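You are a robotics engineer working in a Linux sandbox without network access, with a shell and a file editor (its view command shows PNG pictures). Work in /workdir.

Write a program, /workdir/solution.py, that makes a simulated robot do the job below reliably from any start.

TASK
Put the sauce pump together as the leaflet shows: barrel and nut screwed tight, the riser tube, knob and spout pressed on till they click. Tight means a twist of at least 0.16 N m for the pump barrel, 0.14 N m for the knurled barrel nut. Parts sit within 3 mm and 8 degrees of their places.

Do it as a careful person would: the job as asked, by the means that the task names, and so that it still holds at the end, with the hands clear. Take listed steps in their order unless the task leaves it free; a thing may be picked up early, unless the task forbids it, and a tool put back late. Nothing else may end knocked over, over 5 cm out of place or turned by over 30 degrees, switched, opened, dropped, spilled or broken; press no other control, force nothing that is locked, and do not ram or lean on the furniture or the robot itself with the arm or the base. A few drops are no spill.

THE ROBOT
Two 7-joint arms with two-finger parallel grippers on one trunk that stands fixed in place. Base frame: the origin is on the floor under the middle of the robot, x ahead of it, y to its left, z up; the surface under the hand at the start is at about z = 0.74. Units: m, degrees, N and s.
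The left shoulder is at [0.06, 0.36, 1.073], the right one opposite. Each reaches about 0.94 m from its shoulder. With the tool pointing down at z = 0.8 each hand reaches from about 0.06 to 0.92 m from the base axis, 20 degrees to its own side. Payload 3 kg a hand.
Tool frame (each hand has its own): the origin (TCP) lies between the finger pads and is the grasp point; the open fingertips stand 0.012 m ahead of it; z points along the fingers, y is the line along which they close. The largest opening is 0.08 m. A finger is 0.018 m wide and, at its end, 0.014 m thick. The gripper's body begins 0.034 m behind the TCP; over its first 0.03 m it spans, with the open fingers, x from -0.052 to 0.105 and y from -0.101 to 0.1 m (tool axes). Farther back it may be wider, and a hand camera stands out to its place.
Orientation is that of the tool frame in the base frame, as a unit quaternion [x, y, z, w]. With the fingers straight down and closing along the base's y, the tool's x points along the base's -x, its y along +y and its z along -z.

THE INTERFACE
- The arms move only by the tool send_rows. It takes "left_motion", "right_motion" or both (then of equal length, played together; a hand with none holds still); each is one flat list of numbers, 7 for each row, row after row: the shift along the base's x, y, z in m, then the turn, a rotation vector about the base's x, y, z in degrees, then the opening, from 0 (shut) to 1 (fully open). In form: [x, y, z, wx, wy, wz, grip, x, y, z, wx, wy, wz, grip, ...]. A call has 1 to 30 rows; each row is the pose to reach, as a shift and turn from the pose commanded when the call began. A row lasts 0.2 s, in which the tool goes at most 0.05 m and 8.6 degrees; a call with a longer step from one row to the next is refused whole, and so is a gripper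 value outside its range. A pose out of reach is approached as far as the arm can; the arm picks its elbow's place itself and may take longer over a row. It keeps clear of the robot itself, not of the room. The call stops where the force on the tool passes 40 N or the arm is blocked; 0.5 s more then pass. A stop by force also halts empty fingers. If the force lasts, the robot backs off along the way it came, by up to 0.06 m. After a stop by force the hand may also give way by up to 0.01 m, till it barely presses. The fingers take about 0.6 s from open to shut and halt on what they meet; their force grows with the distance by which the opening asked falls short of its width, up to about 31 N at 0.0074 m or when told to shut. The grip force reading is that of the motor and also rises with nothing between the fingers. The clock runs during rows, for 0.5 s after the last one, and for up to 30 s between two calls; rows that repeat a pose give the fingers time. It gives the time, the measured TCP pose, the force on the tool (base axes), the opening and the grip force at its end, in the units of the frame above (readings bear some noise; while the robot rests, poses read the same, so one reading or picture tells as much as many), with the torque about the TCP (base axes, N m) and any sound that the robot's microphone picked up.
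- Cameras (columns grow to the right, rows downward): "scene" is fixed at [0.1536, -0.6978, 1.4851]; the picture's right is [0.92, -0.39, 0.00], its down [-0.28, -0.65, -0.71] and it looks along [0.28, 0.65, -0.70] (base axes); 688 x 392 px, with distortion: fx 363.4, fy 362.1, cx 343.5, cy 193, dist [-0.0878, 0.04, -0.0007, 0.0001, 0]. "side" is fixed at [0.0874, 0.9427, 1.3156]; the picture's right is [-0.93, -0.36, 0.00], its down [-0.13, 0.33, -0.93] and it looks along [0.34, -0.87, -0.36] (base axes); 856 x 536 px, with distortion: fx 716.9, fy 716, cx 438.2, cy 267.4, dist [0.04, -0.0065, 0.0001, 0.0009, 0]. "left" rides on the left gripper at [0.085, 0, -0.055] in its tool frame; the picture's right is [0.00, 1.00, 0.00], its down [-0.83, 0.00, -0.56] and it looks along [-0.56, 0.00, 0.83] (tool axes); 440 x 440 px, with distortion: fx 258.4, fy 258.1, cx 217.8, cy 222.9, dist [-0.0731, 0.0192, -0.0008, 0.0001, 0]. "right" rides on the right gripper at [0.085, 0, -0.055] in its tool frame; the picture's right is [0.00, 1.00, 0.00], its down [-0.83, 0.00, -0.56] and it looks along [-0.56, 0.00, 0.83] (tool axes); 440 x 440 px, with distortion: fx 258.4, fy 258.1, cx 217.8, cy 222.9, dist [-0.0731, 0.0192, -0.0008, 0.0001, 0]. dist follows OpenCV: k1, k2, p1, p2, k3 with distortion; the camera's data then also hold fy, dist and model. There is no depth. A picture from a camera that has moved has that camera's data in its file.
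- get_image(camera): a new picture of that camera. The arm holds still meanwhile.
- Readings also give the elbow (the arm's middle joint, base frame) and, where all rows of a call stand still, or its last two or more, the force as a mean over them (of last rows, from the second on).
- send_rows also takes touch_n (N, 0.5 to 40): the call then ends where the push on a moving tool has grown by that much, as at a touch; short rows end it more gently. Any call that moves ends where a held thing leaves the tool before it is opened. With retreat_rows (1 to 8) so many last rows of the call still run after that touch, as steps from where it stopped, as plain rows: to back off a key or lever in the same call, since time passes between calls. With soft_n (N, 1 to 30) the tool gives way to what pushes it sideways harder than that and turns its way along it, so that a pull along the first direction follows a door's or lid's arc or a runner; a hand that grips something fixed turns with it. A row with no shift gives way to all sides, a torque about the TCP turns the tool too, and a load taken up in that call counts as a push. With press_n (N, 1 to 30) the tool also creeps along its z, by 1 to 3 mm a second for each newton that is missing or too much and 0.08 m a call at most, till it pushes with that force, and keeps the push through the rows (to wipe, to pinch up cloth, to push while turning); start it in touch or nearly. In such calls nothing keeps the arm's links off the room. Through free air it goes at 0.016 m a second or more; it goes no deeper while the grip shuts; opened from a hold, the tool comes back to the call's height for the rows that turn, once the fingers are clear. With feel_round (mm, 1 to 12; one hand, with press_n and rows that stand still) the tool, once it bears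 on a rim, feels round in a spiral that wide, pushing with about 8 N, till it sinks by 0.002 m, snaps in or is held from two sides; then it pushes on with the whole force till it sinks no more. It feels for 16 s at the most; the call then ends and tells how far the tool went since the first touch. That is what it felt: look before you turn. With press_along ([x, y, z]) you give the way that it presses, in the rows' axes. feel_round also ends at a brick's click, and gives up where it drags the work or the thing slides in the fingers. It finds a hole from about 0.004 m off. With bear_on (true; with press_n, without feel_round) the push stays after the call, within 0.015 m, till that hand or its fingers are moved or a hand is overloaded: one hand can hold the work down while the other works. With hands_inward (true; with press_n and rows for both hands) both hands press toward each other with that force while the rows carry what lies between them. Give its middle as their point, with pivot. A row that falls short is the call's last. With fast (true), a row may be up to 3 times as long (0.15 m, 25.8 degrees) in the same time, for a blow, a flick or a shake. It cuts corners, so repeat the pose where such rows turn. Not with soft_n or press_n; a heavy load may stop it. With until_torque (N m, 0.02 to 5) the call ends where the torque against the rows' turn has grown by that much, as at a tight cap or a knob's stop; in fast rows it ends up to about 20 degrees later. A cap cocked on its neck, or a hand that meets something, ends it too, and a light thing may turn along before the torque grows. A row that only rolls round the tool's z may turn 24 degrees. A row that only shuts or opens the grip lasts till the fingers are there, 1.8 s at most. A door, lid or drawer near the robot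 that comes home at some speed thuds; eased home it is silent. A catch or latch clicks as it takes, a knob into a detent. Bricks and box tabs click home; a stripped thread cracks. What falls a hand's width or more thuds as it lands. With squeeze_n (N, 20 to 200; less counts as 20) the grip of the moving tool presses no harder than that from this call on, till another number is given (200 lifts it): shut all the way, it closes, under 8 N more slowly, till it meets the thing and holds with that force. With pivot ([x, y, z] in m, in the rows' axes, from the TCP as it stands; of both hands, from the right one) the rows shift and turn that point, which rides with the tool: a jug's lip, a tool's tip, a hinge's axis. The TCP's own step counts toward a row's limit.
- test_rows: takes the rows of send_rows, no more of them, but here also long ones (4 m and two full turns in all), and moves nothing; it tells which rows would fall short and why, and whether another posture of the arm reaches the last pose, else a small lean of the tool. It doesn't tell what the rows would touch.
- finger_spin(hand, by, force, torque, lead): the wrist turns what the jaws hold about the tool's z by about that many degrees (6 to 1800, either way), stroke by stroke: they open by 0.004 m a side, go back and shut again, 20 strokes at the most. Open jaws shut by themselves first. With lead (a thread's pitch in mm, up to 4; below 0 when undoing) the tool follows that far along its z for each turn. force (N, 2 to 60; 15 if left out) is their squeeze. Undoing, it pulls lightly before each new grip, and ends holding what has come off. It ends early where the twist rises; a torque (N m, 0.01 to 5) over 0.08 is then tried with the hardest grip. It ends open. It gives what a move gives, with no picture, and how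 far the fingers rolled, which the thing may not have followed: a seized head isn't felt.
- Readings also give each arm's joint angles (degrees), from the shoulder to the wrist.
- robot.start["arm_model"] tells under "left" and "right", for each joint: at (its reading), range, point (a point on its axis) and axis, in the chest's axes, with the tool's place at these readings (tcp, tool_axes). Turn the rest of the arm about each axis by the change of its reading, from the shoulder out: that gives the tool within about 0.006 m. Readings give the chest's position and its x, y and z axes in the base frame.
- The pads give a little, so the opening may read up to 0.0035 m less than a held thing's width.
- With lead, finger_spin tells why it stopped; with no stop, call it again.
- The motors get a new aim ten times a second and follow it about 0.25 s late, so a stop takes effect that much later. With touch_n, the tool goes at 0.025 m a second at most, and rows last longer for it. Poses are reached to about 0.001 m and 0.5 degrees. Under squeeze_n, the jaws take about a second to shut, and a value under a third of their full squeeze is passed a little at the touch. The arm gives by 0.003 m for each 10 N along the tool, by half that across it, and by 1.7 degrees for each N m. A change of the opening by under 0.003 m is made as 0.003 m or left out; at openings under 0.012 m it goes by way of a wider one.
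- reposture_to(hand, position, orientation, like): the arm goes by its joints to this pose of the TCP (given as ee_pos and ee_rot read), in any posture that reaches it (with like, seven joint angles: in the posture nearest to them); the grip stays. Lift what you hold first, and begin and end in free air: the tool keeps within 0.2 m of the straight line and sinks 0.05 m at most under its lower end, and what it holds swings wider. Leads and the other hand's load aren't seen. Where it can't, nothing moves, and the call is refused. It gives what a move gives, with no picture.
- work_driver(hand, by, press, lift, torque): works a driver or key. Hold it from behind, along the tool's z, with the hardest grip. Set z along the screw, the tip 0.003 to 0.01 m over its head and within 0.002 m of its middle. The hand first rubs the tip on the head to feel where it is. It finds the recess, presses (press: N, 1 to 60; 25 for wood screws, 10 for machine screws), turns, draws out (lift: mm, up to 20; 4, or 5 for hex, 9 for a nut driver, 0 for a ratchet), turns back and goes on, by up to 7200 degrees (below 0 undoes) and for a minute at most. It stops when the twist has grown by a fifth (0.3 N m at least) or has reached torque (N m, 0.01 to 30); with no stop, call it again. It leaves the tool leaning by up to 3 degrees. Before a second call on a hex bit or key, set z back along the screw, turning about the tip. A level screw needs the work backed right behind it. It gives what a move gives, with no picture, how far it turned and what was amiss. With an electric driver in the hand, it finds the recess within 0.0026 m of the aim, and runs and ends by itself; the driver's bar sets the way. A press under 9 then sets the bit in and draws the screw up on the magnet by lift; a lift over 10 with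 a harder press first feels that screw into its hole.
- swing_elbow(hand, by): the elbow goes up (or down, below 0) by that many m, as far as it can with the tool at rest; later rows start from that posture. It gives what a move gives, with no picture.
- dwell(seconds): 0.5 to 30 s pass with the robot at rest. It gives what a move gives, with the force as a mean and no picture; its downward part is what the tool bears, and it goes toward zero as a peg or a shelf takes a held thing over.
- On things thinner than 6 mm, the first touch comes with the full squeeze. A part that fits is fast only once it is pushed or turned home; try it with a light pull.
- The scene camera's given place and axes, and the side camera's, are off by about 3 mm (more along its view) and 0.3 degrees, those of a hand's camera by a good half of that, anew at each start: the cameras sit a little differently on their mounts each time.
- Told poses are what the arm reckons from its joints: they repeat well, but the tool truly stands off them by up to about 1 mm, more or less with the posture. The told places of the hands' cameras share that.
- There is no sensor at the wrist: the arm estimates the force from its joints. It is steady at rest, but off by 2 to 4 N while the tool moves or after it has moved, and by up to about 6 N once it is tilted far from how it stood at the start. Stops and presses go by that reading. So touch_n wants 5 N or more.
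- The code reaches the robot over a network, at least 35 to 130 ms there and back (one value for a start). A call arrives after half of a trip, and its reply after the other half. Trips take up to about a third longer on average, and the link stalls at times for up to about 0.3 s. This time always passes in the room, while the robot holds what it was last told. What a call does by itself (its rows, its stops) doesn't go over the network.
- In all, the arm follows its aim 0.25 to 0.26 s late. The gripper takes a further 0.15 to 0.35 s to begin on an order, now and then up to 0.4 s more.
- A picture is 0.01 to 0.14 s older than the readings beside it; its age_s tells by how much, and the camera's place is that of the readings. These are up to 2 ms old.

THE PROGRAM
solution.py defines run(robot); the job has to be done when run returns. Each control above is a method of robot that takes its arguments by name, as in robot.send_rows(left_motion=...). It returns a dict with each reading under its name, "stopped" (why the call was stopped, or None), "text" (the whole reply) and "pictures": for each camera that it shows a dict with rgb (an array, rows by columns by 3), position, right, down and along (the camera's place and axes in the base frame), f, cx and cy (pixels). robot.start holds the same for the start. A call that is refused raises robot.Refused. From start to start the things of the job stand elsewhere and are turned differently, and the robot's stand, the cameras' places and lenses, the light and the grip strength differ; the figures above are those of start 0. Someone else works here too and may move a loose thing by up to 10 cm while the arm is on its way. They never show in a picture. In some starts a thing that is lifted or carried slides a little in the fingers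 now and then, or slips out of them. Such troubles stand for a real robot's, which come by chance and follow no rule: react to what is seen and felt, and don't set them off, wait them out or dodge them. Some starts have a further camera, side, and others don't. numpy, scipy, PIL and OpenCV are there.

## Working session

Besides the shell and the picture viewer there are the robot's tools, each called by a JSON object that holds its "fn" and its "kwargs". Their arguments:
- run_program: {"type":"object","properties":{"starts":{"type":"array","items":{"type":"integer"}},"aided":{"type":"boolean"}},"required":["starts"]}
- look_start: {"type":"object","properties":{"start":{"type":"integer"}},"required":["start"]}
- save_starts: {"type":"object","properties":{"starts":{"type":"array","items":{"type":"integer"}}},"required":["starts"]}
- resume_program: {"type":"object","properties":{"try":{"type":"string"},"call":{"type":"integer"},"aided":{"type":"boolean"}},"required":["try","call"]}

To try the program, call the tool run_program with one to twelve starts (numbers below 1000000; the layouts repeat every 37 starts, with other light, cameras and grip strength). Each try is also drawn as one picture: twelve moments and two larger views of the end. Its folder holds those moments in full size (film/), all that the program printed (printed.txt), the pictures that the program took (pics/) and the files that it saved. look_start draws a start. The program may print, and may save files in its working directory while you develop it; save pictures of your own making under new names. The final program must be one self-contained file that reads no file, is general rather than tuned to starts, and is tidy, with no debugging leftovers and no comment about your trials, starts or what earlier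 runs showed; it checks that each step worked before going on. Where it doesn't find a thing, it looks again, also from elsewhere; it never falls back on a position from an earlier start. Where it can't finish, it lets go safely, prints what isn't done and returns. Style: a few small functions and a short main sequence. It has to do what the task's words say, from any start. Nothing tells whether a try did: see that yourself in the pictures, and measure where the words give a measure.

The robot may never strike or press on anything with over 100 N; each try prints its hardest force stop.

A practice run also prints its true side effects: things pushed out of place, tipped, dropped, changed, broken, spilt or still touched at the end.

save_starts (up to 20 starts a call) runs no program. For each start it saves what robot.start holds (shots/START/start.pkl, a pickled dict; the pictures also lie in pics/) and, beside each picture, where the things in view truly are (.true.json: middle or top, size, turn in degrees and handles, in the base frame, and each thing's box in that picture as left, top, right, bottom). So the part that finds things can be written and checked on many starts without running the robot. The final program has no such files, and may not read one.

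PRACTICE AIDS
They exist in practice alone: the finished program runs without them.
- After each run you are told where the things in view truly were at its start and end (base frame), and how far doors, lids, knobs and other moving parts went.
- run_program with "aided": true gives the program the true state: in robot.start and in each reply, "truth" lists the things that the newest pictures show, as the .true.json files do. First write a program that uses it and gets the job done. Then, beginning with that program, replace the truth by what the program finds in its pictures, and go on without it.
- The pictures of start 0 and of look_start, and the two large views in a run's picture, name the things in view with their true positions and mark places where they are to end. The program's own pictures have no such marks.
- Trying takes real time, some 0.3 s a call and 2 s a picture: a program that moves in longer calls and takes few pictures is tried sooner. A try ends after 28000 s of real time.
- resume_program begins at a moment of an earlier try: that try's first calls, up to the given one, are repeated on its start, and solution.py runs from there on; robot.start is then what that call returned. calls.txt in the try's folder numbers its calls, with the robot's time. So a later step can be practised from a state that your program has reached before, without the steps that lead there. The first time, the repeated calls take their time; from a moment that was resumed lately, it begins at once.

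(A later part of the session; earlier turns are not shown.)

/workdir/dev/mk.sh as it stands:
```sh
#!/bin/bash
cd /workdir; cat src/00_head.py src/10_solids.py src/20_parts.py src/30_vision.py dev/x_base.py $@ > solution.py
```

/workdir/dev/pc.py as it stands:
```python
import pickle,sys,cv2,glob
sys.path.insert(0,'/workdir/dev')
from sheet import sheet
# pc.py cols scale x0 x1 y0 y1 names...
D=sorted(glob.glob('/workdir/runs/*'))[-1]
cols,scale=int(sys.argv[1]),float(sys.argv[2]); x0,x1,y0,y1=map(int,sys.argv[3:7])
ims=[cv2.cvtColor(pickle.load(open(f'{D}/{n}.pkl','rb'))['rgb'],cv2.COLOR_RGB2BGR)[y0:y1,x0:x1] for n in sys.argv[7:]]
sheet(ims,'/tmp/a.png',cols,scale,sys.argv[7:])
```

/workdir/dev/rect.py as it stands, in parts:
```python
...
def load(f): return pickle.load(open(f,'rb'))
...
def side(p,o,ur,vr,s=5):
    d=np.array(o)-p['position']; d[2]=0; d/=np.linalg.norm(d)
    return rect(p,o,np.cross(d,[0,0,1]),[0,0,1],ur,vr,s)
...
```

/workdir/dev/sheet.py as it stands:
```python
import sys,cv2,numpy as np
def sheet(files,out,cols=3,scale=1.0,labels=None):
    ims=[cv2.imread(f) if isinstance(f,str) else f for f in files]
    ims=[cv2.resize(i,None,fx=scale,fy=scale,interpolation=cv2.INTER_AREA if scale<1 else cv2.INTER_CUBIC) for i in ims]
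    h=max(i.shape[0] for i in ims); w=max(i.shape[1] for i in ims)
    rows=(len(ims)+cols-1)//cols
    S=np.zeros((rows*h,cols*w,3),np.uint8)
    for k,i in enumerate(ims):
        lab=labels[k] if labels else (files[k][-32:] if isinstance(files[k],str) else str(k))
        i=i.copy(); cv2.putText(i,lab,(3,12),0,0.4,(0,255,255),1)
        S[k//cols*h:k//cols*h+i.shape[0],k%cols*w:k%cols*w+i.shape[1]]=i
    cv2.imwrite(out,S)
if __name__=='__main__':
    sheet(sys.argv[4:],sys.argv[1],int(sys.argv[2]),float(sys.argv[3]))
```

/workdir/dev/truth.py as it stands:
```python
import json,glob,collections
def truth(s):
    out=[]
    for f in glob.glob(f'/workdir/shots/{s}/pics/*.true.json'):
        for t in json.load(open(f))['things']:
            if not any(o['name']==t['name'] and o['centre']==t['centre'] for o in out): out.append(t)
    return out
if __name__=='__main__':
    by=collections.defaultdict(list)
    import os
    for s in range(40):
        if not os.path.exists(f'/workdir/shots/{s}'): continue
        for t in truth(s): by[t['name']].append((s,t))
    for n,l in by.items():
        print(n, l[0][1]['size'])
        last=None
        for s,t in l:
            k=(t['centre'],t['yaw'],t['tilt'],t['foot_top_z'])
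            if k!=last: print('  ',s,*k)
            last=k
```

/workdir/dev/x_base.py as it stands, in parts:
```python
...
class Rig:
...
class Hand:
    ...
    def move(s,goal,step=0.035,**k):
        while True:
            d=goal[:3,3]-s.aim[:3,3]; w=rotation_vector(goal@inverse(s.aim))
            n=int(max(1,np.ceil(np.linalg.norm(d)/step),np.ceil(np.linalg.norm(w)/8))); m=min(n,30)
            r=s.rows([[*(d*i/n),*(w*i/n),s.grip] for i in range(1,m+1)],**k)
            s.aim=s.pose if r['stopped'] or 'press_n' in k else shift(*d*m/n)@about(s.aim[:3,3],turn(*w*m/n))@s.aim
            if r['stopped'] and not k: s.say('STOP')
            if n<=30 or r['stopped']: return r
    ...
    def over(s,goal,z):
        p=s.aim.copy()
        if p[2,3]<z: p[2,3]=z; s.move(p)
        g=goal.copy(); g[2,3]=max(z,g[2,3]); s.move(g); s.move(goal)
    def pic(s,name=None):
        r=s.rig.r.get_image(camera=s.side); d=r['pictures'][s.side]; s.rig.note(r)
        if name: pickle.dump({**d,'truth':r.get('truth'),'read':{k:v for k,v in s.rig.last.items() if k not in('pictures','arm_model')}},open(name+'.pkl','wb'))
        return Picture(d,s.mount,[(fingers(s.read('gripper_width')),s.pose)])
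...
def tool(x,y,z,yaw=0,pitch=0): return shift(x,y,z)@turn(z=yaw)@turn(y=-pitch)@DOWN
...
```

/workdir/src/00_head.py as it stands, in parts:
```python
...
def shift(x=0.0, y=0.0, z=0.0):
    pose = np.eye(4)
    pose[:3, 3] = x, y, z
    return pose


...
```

{"fn": "resume_program", "kwargs": {"try": "021_start0", "call": 529, "aided": true}}

```text
start 0: the program ran to its end; ended at 731 s after 81 calls; force stops 3, the hardest at 44 N; side effects: none; picture: runs/022_start0/film.png
truly, at the start (base frame, m): valve block middle [0.467, -0.165, 0.764], turned -89.0 degrees; large valve ball middle [0.44, 0.065, 0.771], turned -90.0 degrees; small valve ball middle [0.44, -0.005, 0.767], turned -90.0 degrees; barrel seal middle [0.445, 0.133, 0.764], turned -90.0 degrees; pump lid middle [0.655, -0.375, 0.772], turned -90.0 degrees; return spring middle [0.492, 0.026, 0.78], turned 85.0 degrees; plunger middle [0.372, 0.082, 0.794], turned -152.0 degrees; portion collar middle [0.564, -0.378, 0.759], turned 162.0 degrees; portion collar middle [0.424, -0.362, 0.759], turned 162.0 degrees; pump barrel middle [0.655, 0.125, 0.798], turned -90.0 degrees; riser tube middle [0.655, 0.015, 0.821], turned -90.0 degrees; knurled barrel nut middle [0.545, -0.31, 0.762], turned -90.0 degrees; plunger knob middle [0.45, -0.31, 0.765], turned -90.0 degrees; sauce spout middle [0.422, -0.422, 0.761], turned -169.0 degrees; barrel board middle [0.555, 0.065, 0.757], turned -90.0 degrees; lid board middle [0.555, -0.375, 0.752], turned -90.0 degrees
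truly, at the end (base frame, m): valve block middle [0.463, -0.163, 0.764], turned -96.0 degrees; pump lid middle [0.462, -0.167, 0.857], turned -96.0 degrees; plunger middle [0.466, -0.139, 0.879], turned -156.0 degrees; portion collar middle [0.466, -0.139, 0.878], turned 161.0 degrees; portion collar middle [0.466, -0.139, 0.89], turned 161.0 degrees; pump barrel middle [0.466, -0.139, 0.821], turned -97.0 degrees; riser tube middle [0.459, -0.204, 0.839], turned -96.0 degrees; knurled barrel nut middle [0.466, -0.139, 0.863], turned -95.0 degrees; plunger knob middle [0.466, -0.139, 0.935], turned -90.0 degrees; sauce spout middle [0.367, 0.111, 0.755], turned 9.0 degrees; lid board middle [0.555, -0.375, 0.752], turned -90.0 degrees; barrel board middle [0.555, 0.066, 0.757], turned -90.0 degrees; sauce pump leaflet middle [0.851, -0.112, 0.873], turned -90.0 degrees
0.839] -96.0 0 [0.77, 0.907]
   T sauce spout [0.367, 0.111, 0.755] 9.0 90 [0.73, 0.78]
down [ 0.459  -0.204   0.9198] F [1.2, -0.4, 1.3] M [0.01, 0.11, 0.18] w 0.0 24.2 ['stops so far: 3, the hardest at 44 N', "stopped in row 1 (left hand): the force on the tool changed by as much as was asked; the commanded pose now lies on the row's line, as far along as the tool got"]
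   T riser tube [0.458, -0.204, 0.839] -96.0 0 [0.77, 0.907]
   T sauce spout [0.367, 0.111, 0.755] 9.0 90 [0.73, 0.78]
push [ 0.4589 -0.2041  0.9198] F [0.8, -0.3, 3.4] M [0.0, 0.13, 0.18] w 0.0 24.6 ['stops so far: 3, the hardest at 44 N']
   T sauce spout [0.367, 0.111, 0.755] 9.0 90 [0.73, 0.78]
push [ 0.4589 -0.2041  0.9198] F [0.0, 0.9, 7.2] M [0.03, 0.15, 0.19] w 0.0 23.7 ['stops so far: 3, the hardest at 44 N']
   T sauce spout [0.367, 0.111, 0.755] 9.0 90 [0.73, 0.78]
push [ 0.459  -0.2042  0.9198] F [-0.5, 1.4, 9.1] M [0.04, 0.16, 0.19] w 0.0 23.4 ['stops so far: 3, the hardest at 44 N']
   T sauce spout [0.367, 0.111, 0.755] 9.0 90 [0.73, 0.78]
push [ 0.459  -0.2042  0.9198] F [-1.6, 2.5, 12.8] M [0.06, 0.19, 0.19] w 0.0 24.1 ['stops so far: 3, the hardest at 44 N']
   T sauce spout [0.367, 0.111, 0.755] 9.0 90 [0.73, 0.78]
push [ 0.459  -0.2042  0.9198] F [-2.1, 3.1, 14.7] M [0.09, 0.2, 0.2] w 0.0 24.1 ['stops so far: 3, the hardest at 44 N']
   T sauce spout [0.367, 0.111, 0.755] 9.0 90 [0.73, 0.78]
push [ 0.459  -0.2042  0.9198] F [-3.1, 4.5, 18.2] M [0.08, 0.22, 0.2] w 0.0 24.3 ['stops so far: 3, the hardest at 44 N']
   T sauce spout [0.367, 0.111, 0.755] 9.0 90 [0.73, 0.78]
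push [ 0.459  -0.2042  0.9198] F [-3.8, 2.9, 19.7] M [0.09, 0.22, 0.22] w 0.0 24.4 ['stops so far: 3, the hardest at 44 N']
   T sauce spout [0.367, 0.111, 0.755] 9.0 90 [0.73, 0.78]
push [ 0.459  -0.2043  0.9198] F [-4.6, 4.1, 23.3] M [0.1, 0.25, 0.22] w 0.0 24.3 ['stops so far: 3, the hardest at 44 N']
   T sauce spout [0.367, 0.111, 0.755] 9.0 90 [0.73, 0.78]
push [ 0.459  -0.2043  0.9198] F [-5.1, 4.7, 25.1] M [0.11, 0.24, 0.22] w 0.0 24.4 ['stops so far: 3, the hardest at 44 N']
   T sauce spout [0.367, 0.111, 0.755] 9.0 90 [0.73, 0.78]
push [ 0.4591 -0.2043  0.9198] F [-5.9, 5.8, 28.7] M [0.13, 0.27, 0.26] w 0.0 24.3 ['stops so far: 3, the hardest at 44 N']
   T sauce spout [0.367, 0.111, 0.755] 9.0 90 [0.73, 0.78]
   T riser tube [0.459, -0.204, 0.839] -96.0 0 [0.77, 0.907]
   T plunger knob [0.466, -0.139, 0.935] -90.0 0 [0.923, 0.947]
   T sauce spout [0.367, 0.111, 0.755] 9.0 90 [0.73, 0.78]
```

```bash
cd /workdir; sed "s/'stops so far[^']*'//" runs/022_start0/printed.txt | cut -c1-200 | head -60; python dev/pc.py 3 1 0 440 0 440 h0 h1 h3 h4 h5 h6
```

```text
   T plunger [0.466, -0.139, 0.879] -156.0 0 [0.825, 0.933]
   T riser tube [0.458, -0.204, 0.839] -96.0 0 [0.77, 0.907]
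  err [-0.3 -0.4 -0.4] [ 0.   -0.16  0.16]
grip knob [ 0.45   -0.31    0.7697] F [0.1, -2.4, 0.1] M [0.27, -0.11, -0.15] w 0.0372 31.3 []
lift [ 0.45   -0.3103  0.8199] F [0.0, -0.8, 0.2] M [0.05, 0.01, -0.38] w 0.037 31.0 []
   T plunger knob [0.45, -0.31, 0.815] -90.0 0 [0.803, 0.827]
down [ 0.4658 -0.1394  0.9411] F [-1.7, -0.3, -0.7] M [0.05, -0.29, 0.01] w 0.0372 31.1 [, "stopped in row 1 (right hand): the force on the tool changed by as much as was asked; the commanded pose now
   T plunger [0.466, -0.139, 0.879] -156.0 0 [0.825, 0.933]
   T plunger knob [0.466, -0.139, 0.936] -90.0 0 [0.924, 0.948]
push [ 0.466  -0.1389  0.941 ] F [-1.9, -0.5, 5.0] M [-0.01, -0.27, -0.02] w 0.0372 30.6 []
   T plunger knob [0.466, -0.139, 0.936] -90.0 0 [0.924, 0.948]
push [ 0.4663 -0.1385  0.941 ] F [-1.9, -1.1, 6.3] M [0.0, -0.24, -0.01] w 0.0372 31.1 []
   T plunger knob [0.466, -0.138, 0.936] -90.0 0 [0.924, 0.948]
push [ 0.4663 -0.1386  0.9409] F [-2.1, -1.0, 9.3] M [-0.04, -0.2, -0.01] w 0.0372 30.4 []
   T plunger knob [0.466, -0.138, 0.936] -90.0 0 [0.924, 0.948]
push [ 0.4666 -0.1381  0.9407] F [-3.0, -2.2, 15.0] M [0.03, -0.27, -0.06] w 0.0372 31.1 []
   T plunger knob [0.467, -0.138, 0.936] -90.0 0 [0.924, 0.948]
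push [ 0.4663 -0.1384  0.9398] F [-3.3, -3.3, 15.5] M [0.14, -0.04, -0.16] w 0.0372 30.4 ['heard: snap', ]
   T plunger knob [0.466, -0.138, 0.935] -90.0 0 [0.923, 0.947]
   T plunger [0.466, -0.139, 0.879] -156.0 0 [0.825, 0.933]
   T portion collar [0.466, -0.139, 0.878] 161.0 0 [0.872, 0.884]
   T portion collar [0.466, -0.139, 0.89] 161.0 0 [0.884, 0.896]
   T plunger knob [0.466, -0.139, 0.935] -90.0 0 [0.923, 0.947]
grip spout [ 0.4063 -0.4146  0.7666] F [-1.1, -1.5, 1.4] M [0.21, -0.2, -0.04] w 0.011 31.0 []
lift [ 0.4064 -0.4142  0.8164] F [-0.6, -1.7, -1.4] M [0.34, -0.07, -0.3] w 0.0108 30.9 []
   T sauce spout [0.421, -0.42, 0.811] -174.0 90 [0.794, 0.828]
A [0.4252 0.0636 1.0532] F [-2.4, 1.4, -0.5] M [-0.03, -0.21, 0.0] w 0.0108 30.4 []
   T sauce spout [0.439, 0.062, 1.043] -90.0 45 [1.02, 1.065]
B [0.4802 0.0981 1.0786] F [3.1, -0.1, 0.8] M [0.17, 0.18, 0.1] w 0.04 0.1 [, "stopped in row 1 (left hand): the force on the tool changed by as much as was asked; the commanded pose now lies on the r
shut [0.4804 0.098  1.0786] F [2.9, -0.7, 1.1] M [0.17, 0.18, 0.09] w 0.0 24.6 []
 [0.4252 0.0635 1.0532] F [-2.2, 0.4, -1.1] M [0.18, -0.15, 0.02] w 0.0108 31.5 []
   T sauce spout [0.367, 0.111, 0.755] 9.0 90 [0.73, 0.78]
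   T riser tube [0.458, -0.204, 0.839] -96.0 0 [0.77, 0.907]
   T sauce spout [0.367, 0.111, 0.755] 9.0 90 [0.73, 0.78]
down [ 0.459  -0.204   0.9198] F [1.2, -0.4, 1.3] M [0.01, 0.11, 0.18] w 0.0 24.2 [, "stopped in row 1 (left hand): the force on the tool changed by as much as was asked; the commanded pose now lies o
   T riser tube [0.458, -0.204, 0.839] -96.0 0 [0.77, 0.907]
   T sauce spout [0.367, 0.111, 0.755] 9.0 90 [0.73, 0.78]
push [ 0.4589 -0.2041  0.9198] F [0.8, -0.3, 3.4] M [0.0, 0.13, 0.18] w 0.0 24.6 []
   T sauce spout [0.367, 0.111, 0.755] 9.0 90 [0.73, 0.78]
push [ 0.4589 -0.2041  0.9198] F [0.0, 0.9, 7.2] M [0.03, 0.15, 0.19] w 0.0 23.7 []
   T sauce spout [0.367, 0.111, 0.755] 9.0 90 [0.73, 0.78]
push [ 0.459  -0.2042  0.9198] F [-0.5, 1.4, 9.1] M [0.04, 0.16, 0.19] w 0.0 23.4 []
   T sauce spout [0.367, 0.111, 0.755] 9.0 90 [0.73, 0.78]
push [ 0.459  -0.2042  0.9198] F [-1.6, 2.5, 12.8] M [0.06, 0.19, 0.19] w 0.0 24.1 []
   T sauce spout [0.367, 0.111, 0.755] 9.0 90 [0.73, 0.78]
push [ 0.459  -0.2042  0.9198] F [-2.1, 3.1, 14.7] M [0.09, 0.2, 0.2] w 0.0 24.1 []
   T sauce spout [0.367, 0.111, 0.755] 9.0 90 [0.73, 0.78]
push [ 0.459  -0.2042  0.9198] F [-3.1, 4.5, 18.2] M [0.08, 0.22, 0.2] w 0.0 24.3 []
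   T sauce spout [0.367, 0.111, 0.755] 9.0 90 [0.73, 0.78]
push [ 0.459  -0.2042  0.9198] F [-3.8, 2.9, 19.7] M [0.09, 0.22, 0.22] w 0.0 24.4 []
   T sauce spout [0.367, 0.111, 0.755] 9.0 90 [0.73, 0.78]
push [ 0.459  -0.2043  0.9198] F [-4.6, 4.1, 23.3] M [0.1, 0.25, 0.22] w 0.0 24.3 []
   T sauce spout [0.367, 0.111, 0.755] 9.0 90 [0.73, 0.78]
push [ 0.459  -0.2043  0.9198] F [-5.1, 4.7, 25.1] M [0.11, 0.24, 0.22] w 0.0 24.4 []
   T sauce spout [0.367, 0.111, 0.755] 9.0 90 [0.73, 0.78]
push [ 0.4591 -0.2043  0.9198] F [-5.9, 5.8, 28.7] M [0.13, 0.27, 0.26] w 0.0 24.3 []
   T sauce spout [0.367, 0.111, 0.755] 9.0 90 [0.73, 0.78]
   T riser tube [0.459, -0.204, 0.839] -96.0 0 [0.77, 0.907]
   T plunger knob [0.466, -0.139, 0.935] -90.0 0 [0.923, 0.947]
   T sauce spout [0.367, 0.111, 0.755] 9.0 90 [0.73, 0.78]
```

View /tmp/a.png

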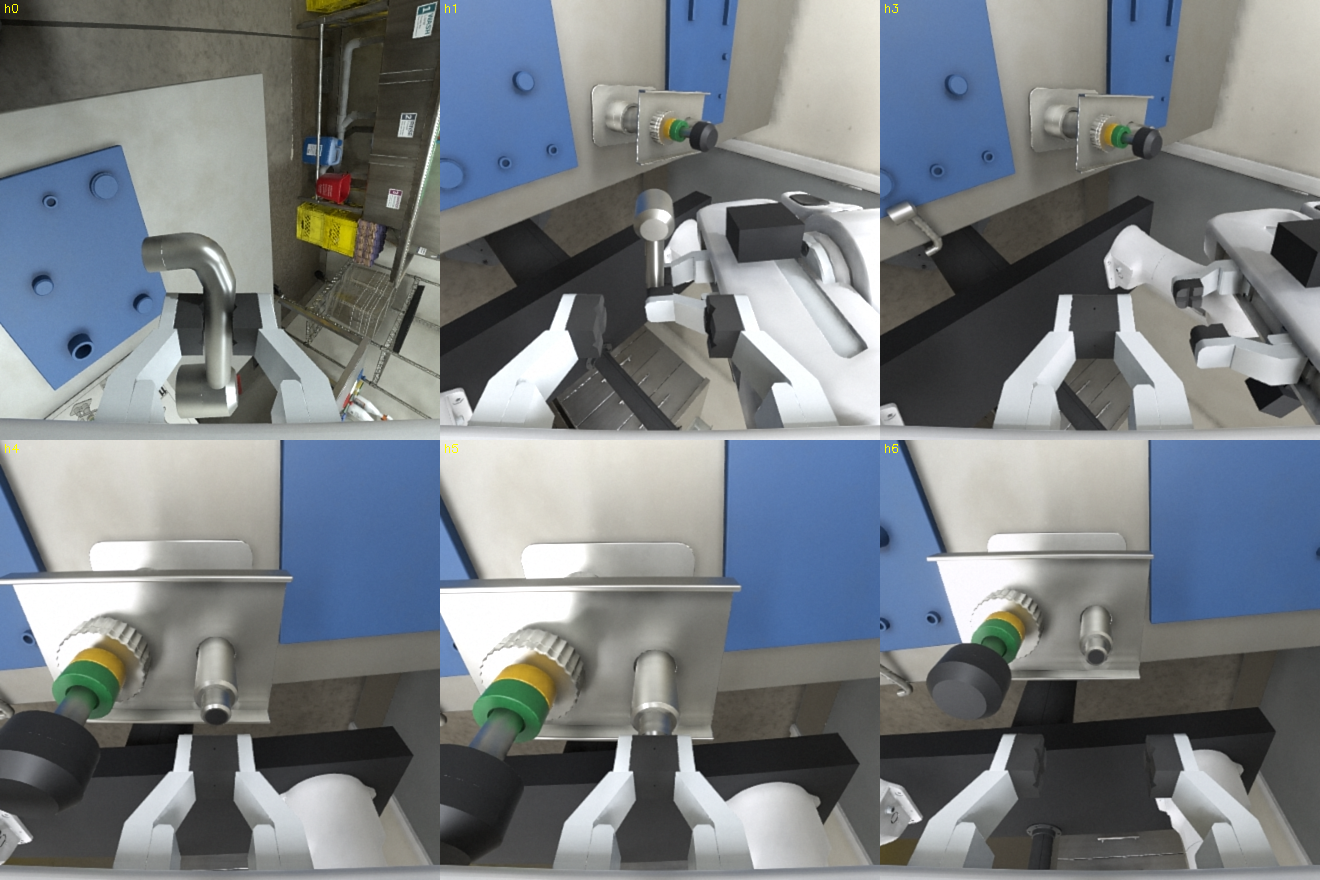

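```bash
cd /workdir; cat > /tmp/l.py <<'EOF'
import sys,pickle,collections; sys.path.insert(0,'dev')
import numpy as np
from truth import truth
by=collections.defaultdict(list)
for s in range(37):
    T=truth(s); d=pickle.load(open(f'shots/{s}/start.pkl','rb'))
    N={t['name']:t for t in T}
    if 'barrel board' not in N or 'lid board' not in N: print(s,'missing board', len(T)); continue
    m=(np.array(N['barrel board']['centre'])+N['lid board']['centre'])/2
    if s<12: print(s,m[:2].round(3),d['left_ee_pos'],d['right_ee_pos'],d['left_ee_rot'],d['chest position'],len(T))
    for t in T: by[t['name']].append(np.array(t['centre'])[:2]-m[:2])
    by['mid'].append(m[:2]); by['L'].append(d['left_ee_pos']); by['R'].append(d['right_ee_pos'])
for n,l in by.items(): print(n,len(l),np.min(l,0).round(3),np.max(l,0).round(3))
EOF
python /tmp/l.py
```

```text
0 [ 0.555 -0.155] [0.4791, 0.1901, 1.0352] [0.5927, -0.3277, 1.0782] [-0.001, 1.0, 0.001, -0.001] [-0.0001, 0.0001, 1.073] 16
1 [ 0.555 -0.155] [0.5889, 0.2675, 1.0334] [0.471, -0.2333, 1.0675] [0.0, 1.0, 0.0, 0.0] [0.0, 0.0001, 1.0731] 16
2 [0.547 0.045] [0.4747, 0.4507, 1.0199] [0.6824, -0.1164, 1.07] [0.0, 1.0, 0.0, 0.0] [-0.0, -0.0, 1.073] 16
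3 [ 0.655 -0.005] [0.5265, 0.3254, 1.0168] [0.4801, -0.0688, 1.0137] [0.0, 1.0, 0.0, 0.0] [0.0001, 0.0, 1.0729] 16
4 [ 0.655 -0.055] [0.626, 0.2569, 1.0885] [0.6475, -0.2027, 1.0348] [0.0, 1.0, 0.0, 0.0] [-0.0, 0.0, 1.0729] 16
5 [ 0.655 -0.055] [0.4412, 0.2643, 1.0063] [0.6587, -0.1331, 1.0196] [0.0, 1.0, 0.0, 0.0] [0.0001, -0.0001, 1.0731] 16
6 [ 0.659 -0.061] [0.4425, 0.2964, 1.0679] [0.5366, -0.13, 1.0274] [0.0, 1.0, 0.0, 0.0] [0.0001, 0.0, 1.0731] 16
7 [ 0.555 -0.105] [0.5027, 0.2742, 0.9954] [0.4906, -0.2283, 1.079] [0.0, 1.0, 0.0, 0.0] [-0.0001, 0.0, 1.0729] 16
8 [ 0.505 -0.005] [0.505, 0.4583, 1.0935] [0.4852, -0.0184, 1.0463] [0.001, 1.0, 0.0, -0.001] [-0.0001, 0.0, 1.0729] 16
9 [ 0.555 -0.155] [0.4793, 0.186, 1.0785] [0.5879, -0.3449, 0.9998] [-0.001, 1.0, 0.0, 0.0] [-0.0002, -0.0001, 1.0729] 16
10 [ 0.599 -0.056] [0.5577, 0.3279, 1.0498] [0.583, -0.216, 1.0681] [0.0, 1.0, 0.0, 0.0] [0.0, 0.0002, 1.073] 16
11 [ 0.657 -0.156] [0.5789, 0.1502, 1.072] [0.6447, -0.2676, 1.0025] [0.0, 1.0, 0.0, 0.0] [-0.0, -0.0001, 1.073] 16
17 missing board 16
28 missing board 16
29 missing board 16
33 missing board 16
valve block 33 [-0.088 -0.012] [0.008 0.013]
large valve ball 33 [-0.125  0.22 ] [-0.109  0.227]
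small valve ball 33 [-0.126  0.15 ] [-0.109  0.157]
barrel seal 33 [-0.12   0.288] [-0.104  0.296]
pump lid 33 [ 0.095 -0.233] [ 0.11 -0.22]
return spring 33 [-0.196  0.172] [0.044 0.379]
plunger 33 [-0.187  0.181] [0.041 0.371]
portion collar 66 [-0.191 -0.275] [ 0.023 -0.173]
pump barrel 33 [0.09  0.279] [0.106 0.288]
riser tube 33 [0.061 0.152] [0.196 0.199]
knurled barrel nut 33 [-0.049 -0.169] [ 0.003 -0.143]
plunger knob 33 [-0.166 -0.17 ] [-0.076 -0.138]
sauce spout 33 [-0.175 -0.391] [ 0.026 -0.267]
barrel board 33 [-0.01  0.22] [0.006 0.227]
lid board 33 [-0.005 -0.227] [ 0.01 -0.22]
mid 33 [ 0.505 -0.158] [0.705 0.045]
L 33 [0.404 0.15  0.985] [0.638 0.458 1.094]
R 33 [ 0.407 -0.345  0.986] [ 0.682 -0.018  1.087]
```

```bash
cd /workdir; cat > dev/x15.py <<'EOF'
def run(robot):
    g=Rig(robot); L,R=g.hands['left'],g.hands['right']
    for H,y in ((L,0.2),(R,-0.3)): H.over(tool(0.42,y,1.12),1.0)
    L.pic('Lw'); R.pic('Rw')
    for H,O,sg,b,names in ((L,R,1,'barrel board',('riser tube','plunger','return spring')),(R,L,-1,'lid board',('sauce spout',))):
        O.over(tool(0.35,-sg*0.45,1.12),1.05)
        c=g.truth[b]['centre']
        for k,yaw in enumerate((45,-45,-135,-205)):
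            T=tool(c[0],c[1],0.99,sg*yaw)@shift(x=0.06); H.move(T,step=0.048); H.pic(f'{H.side[0].upper()}{k}')
        H.move(tool(c[0],c[1],0.99,-sg*90))
        for n in names:
            t=g.truth[n]; p=t['centre']; z=max(0.90,t['foot_top_z'][1]+0.06)
            if p[0]>c[0]+0.05 or n=='riser tube': z=max(z,0.92)
            H.over(tool(p[0]-0.01,p[1],z,-sg*90),0.97); H.pic(n.split()[-1]+'0')
            H.move(tool(p[0]-0.01,p[1],z,0)); H.pic(n.split()[-1]+'1')
        H.by(z=0.1)
EOF
dev/mk.sh dev/x15.py
```

```text
(no output)
```

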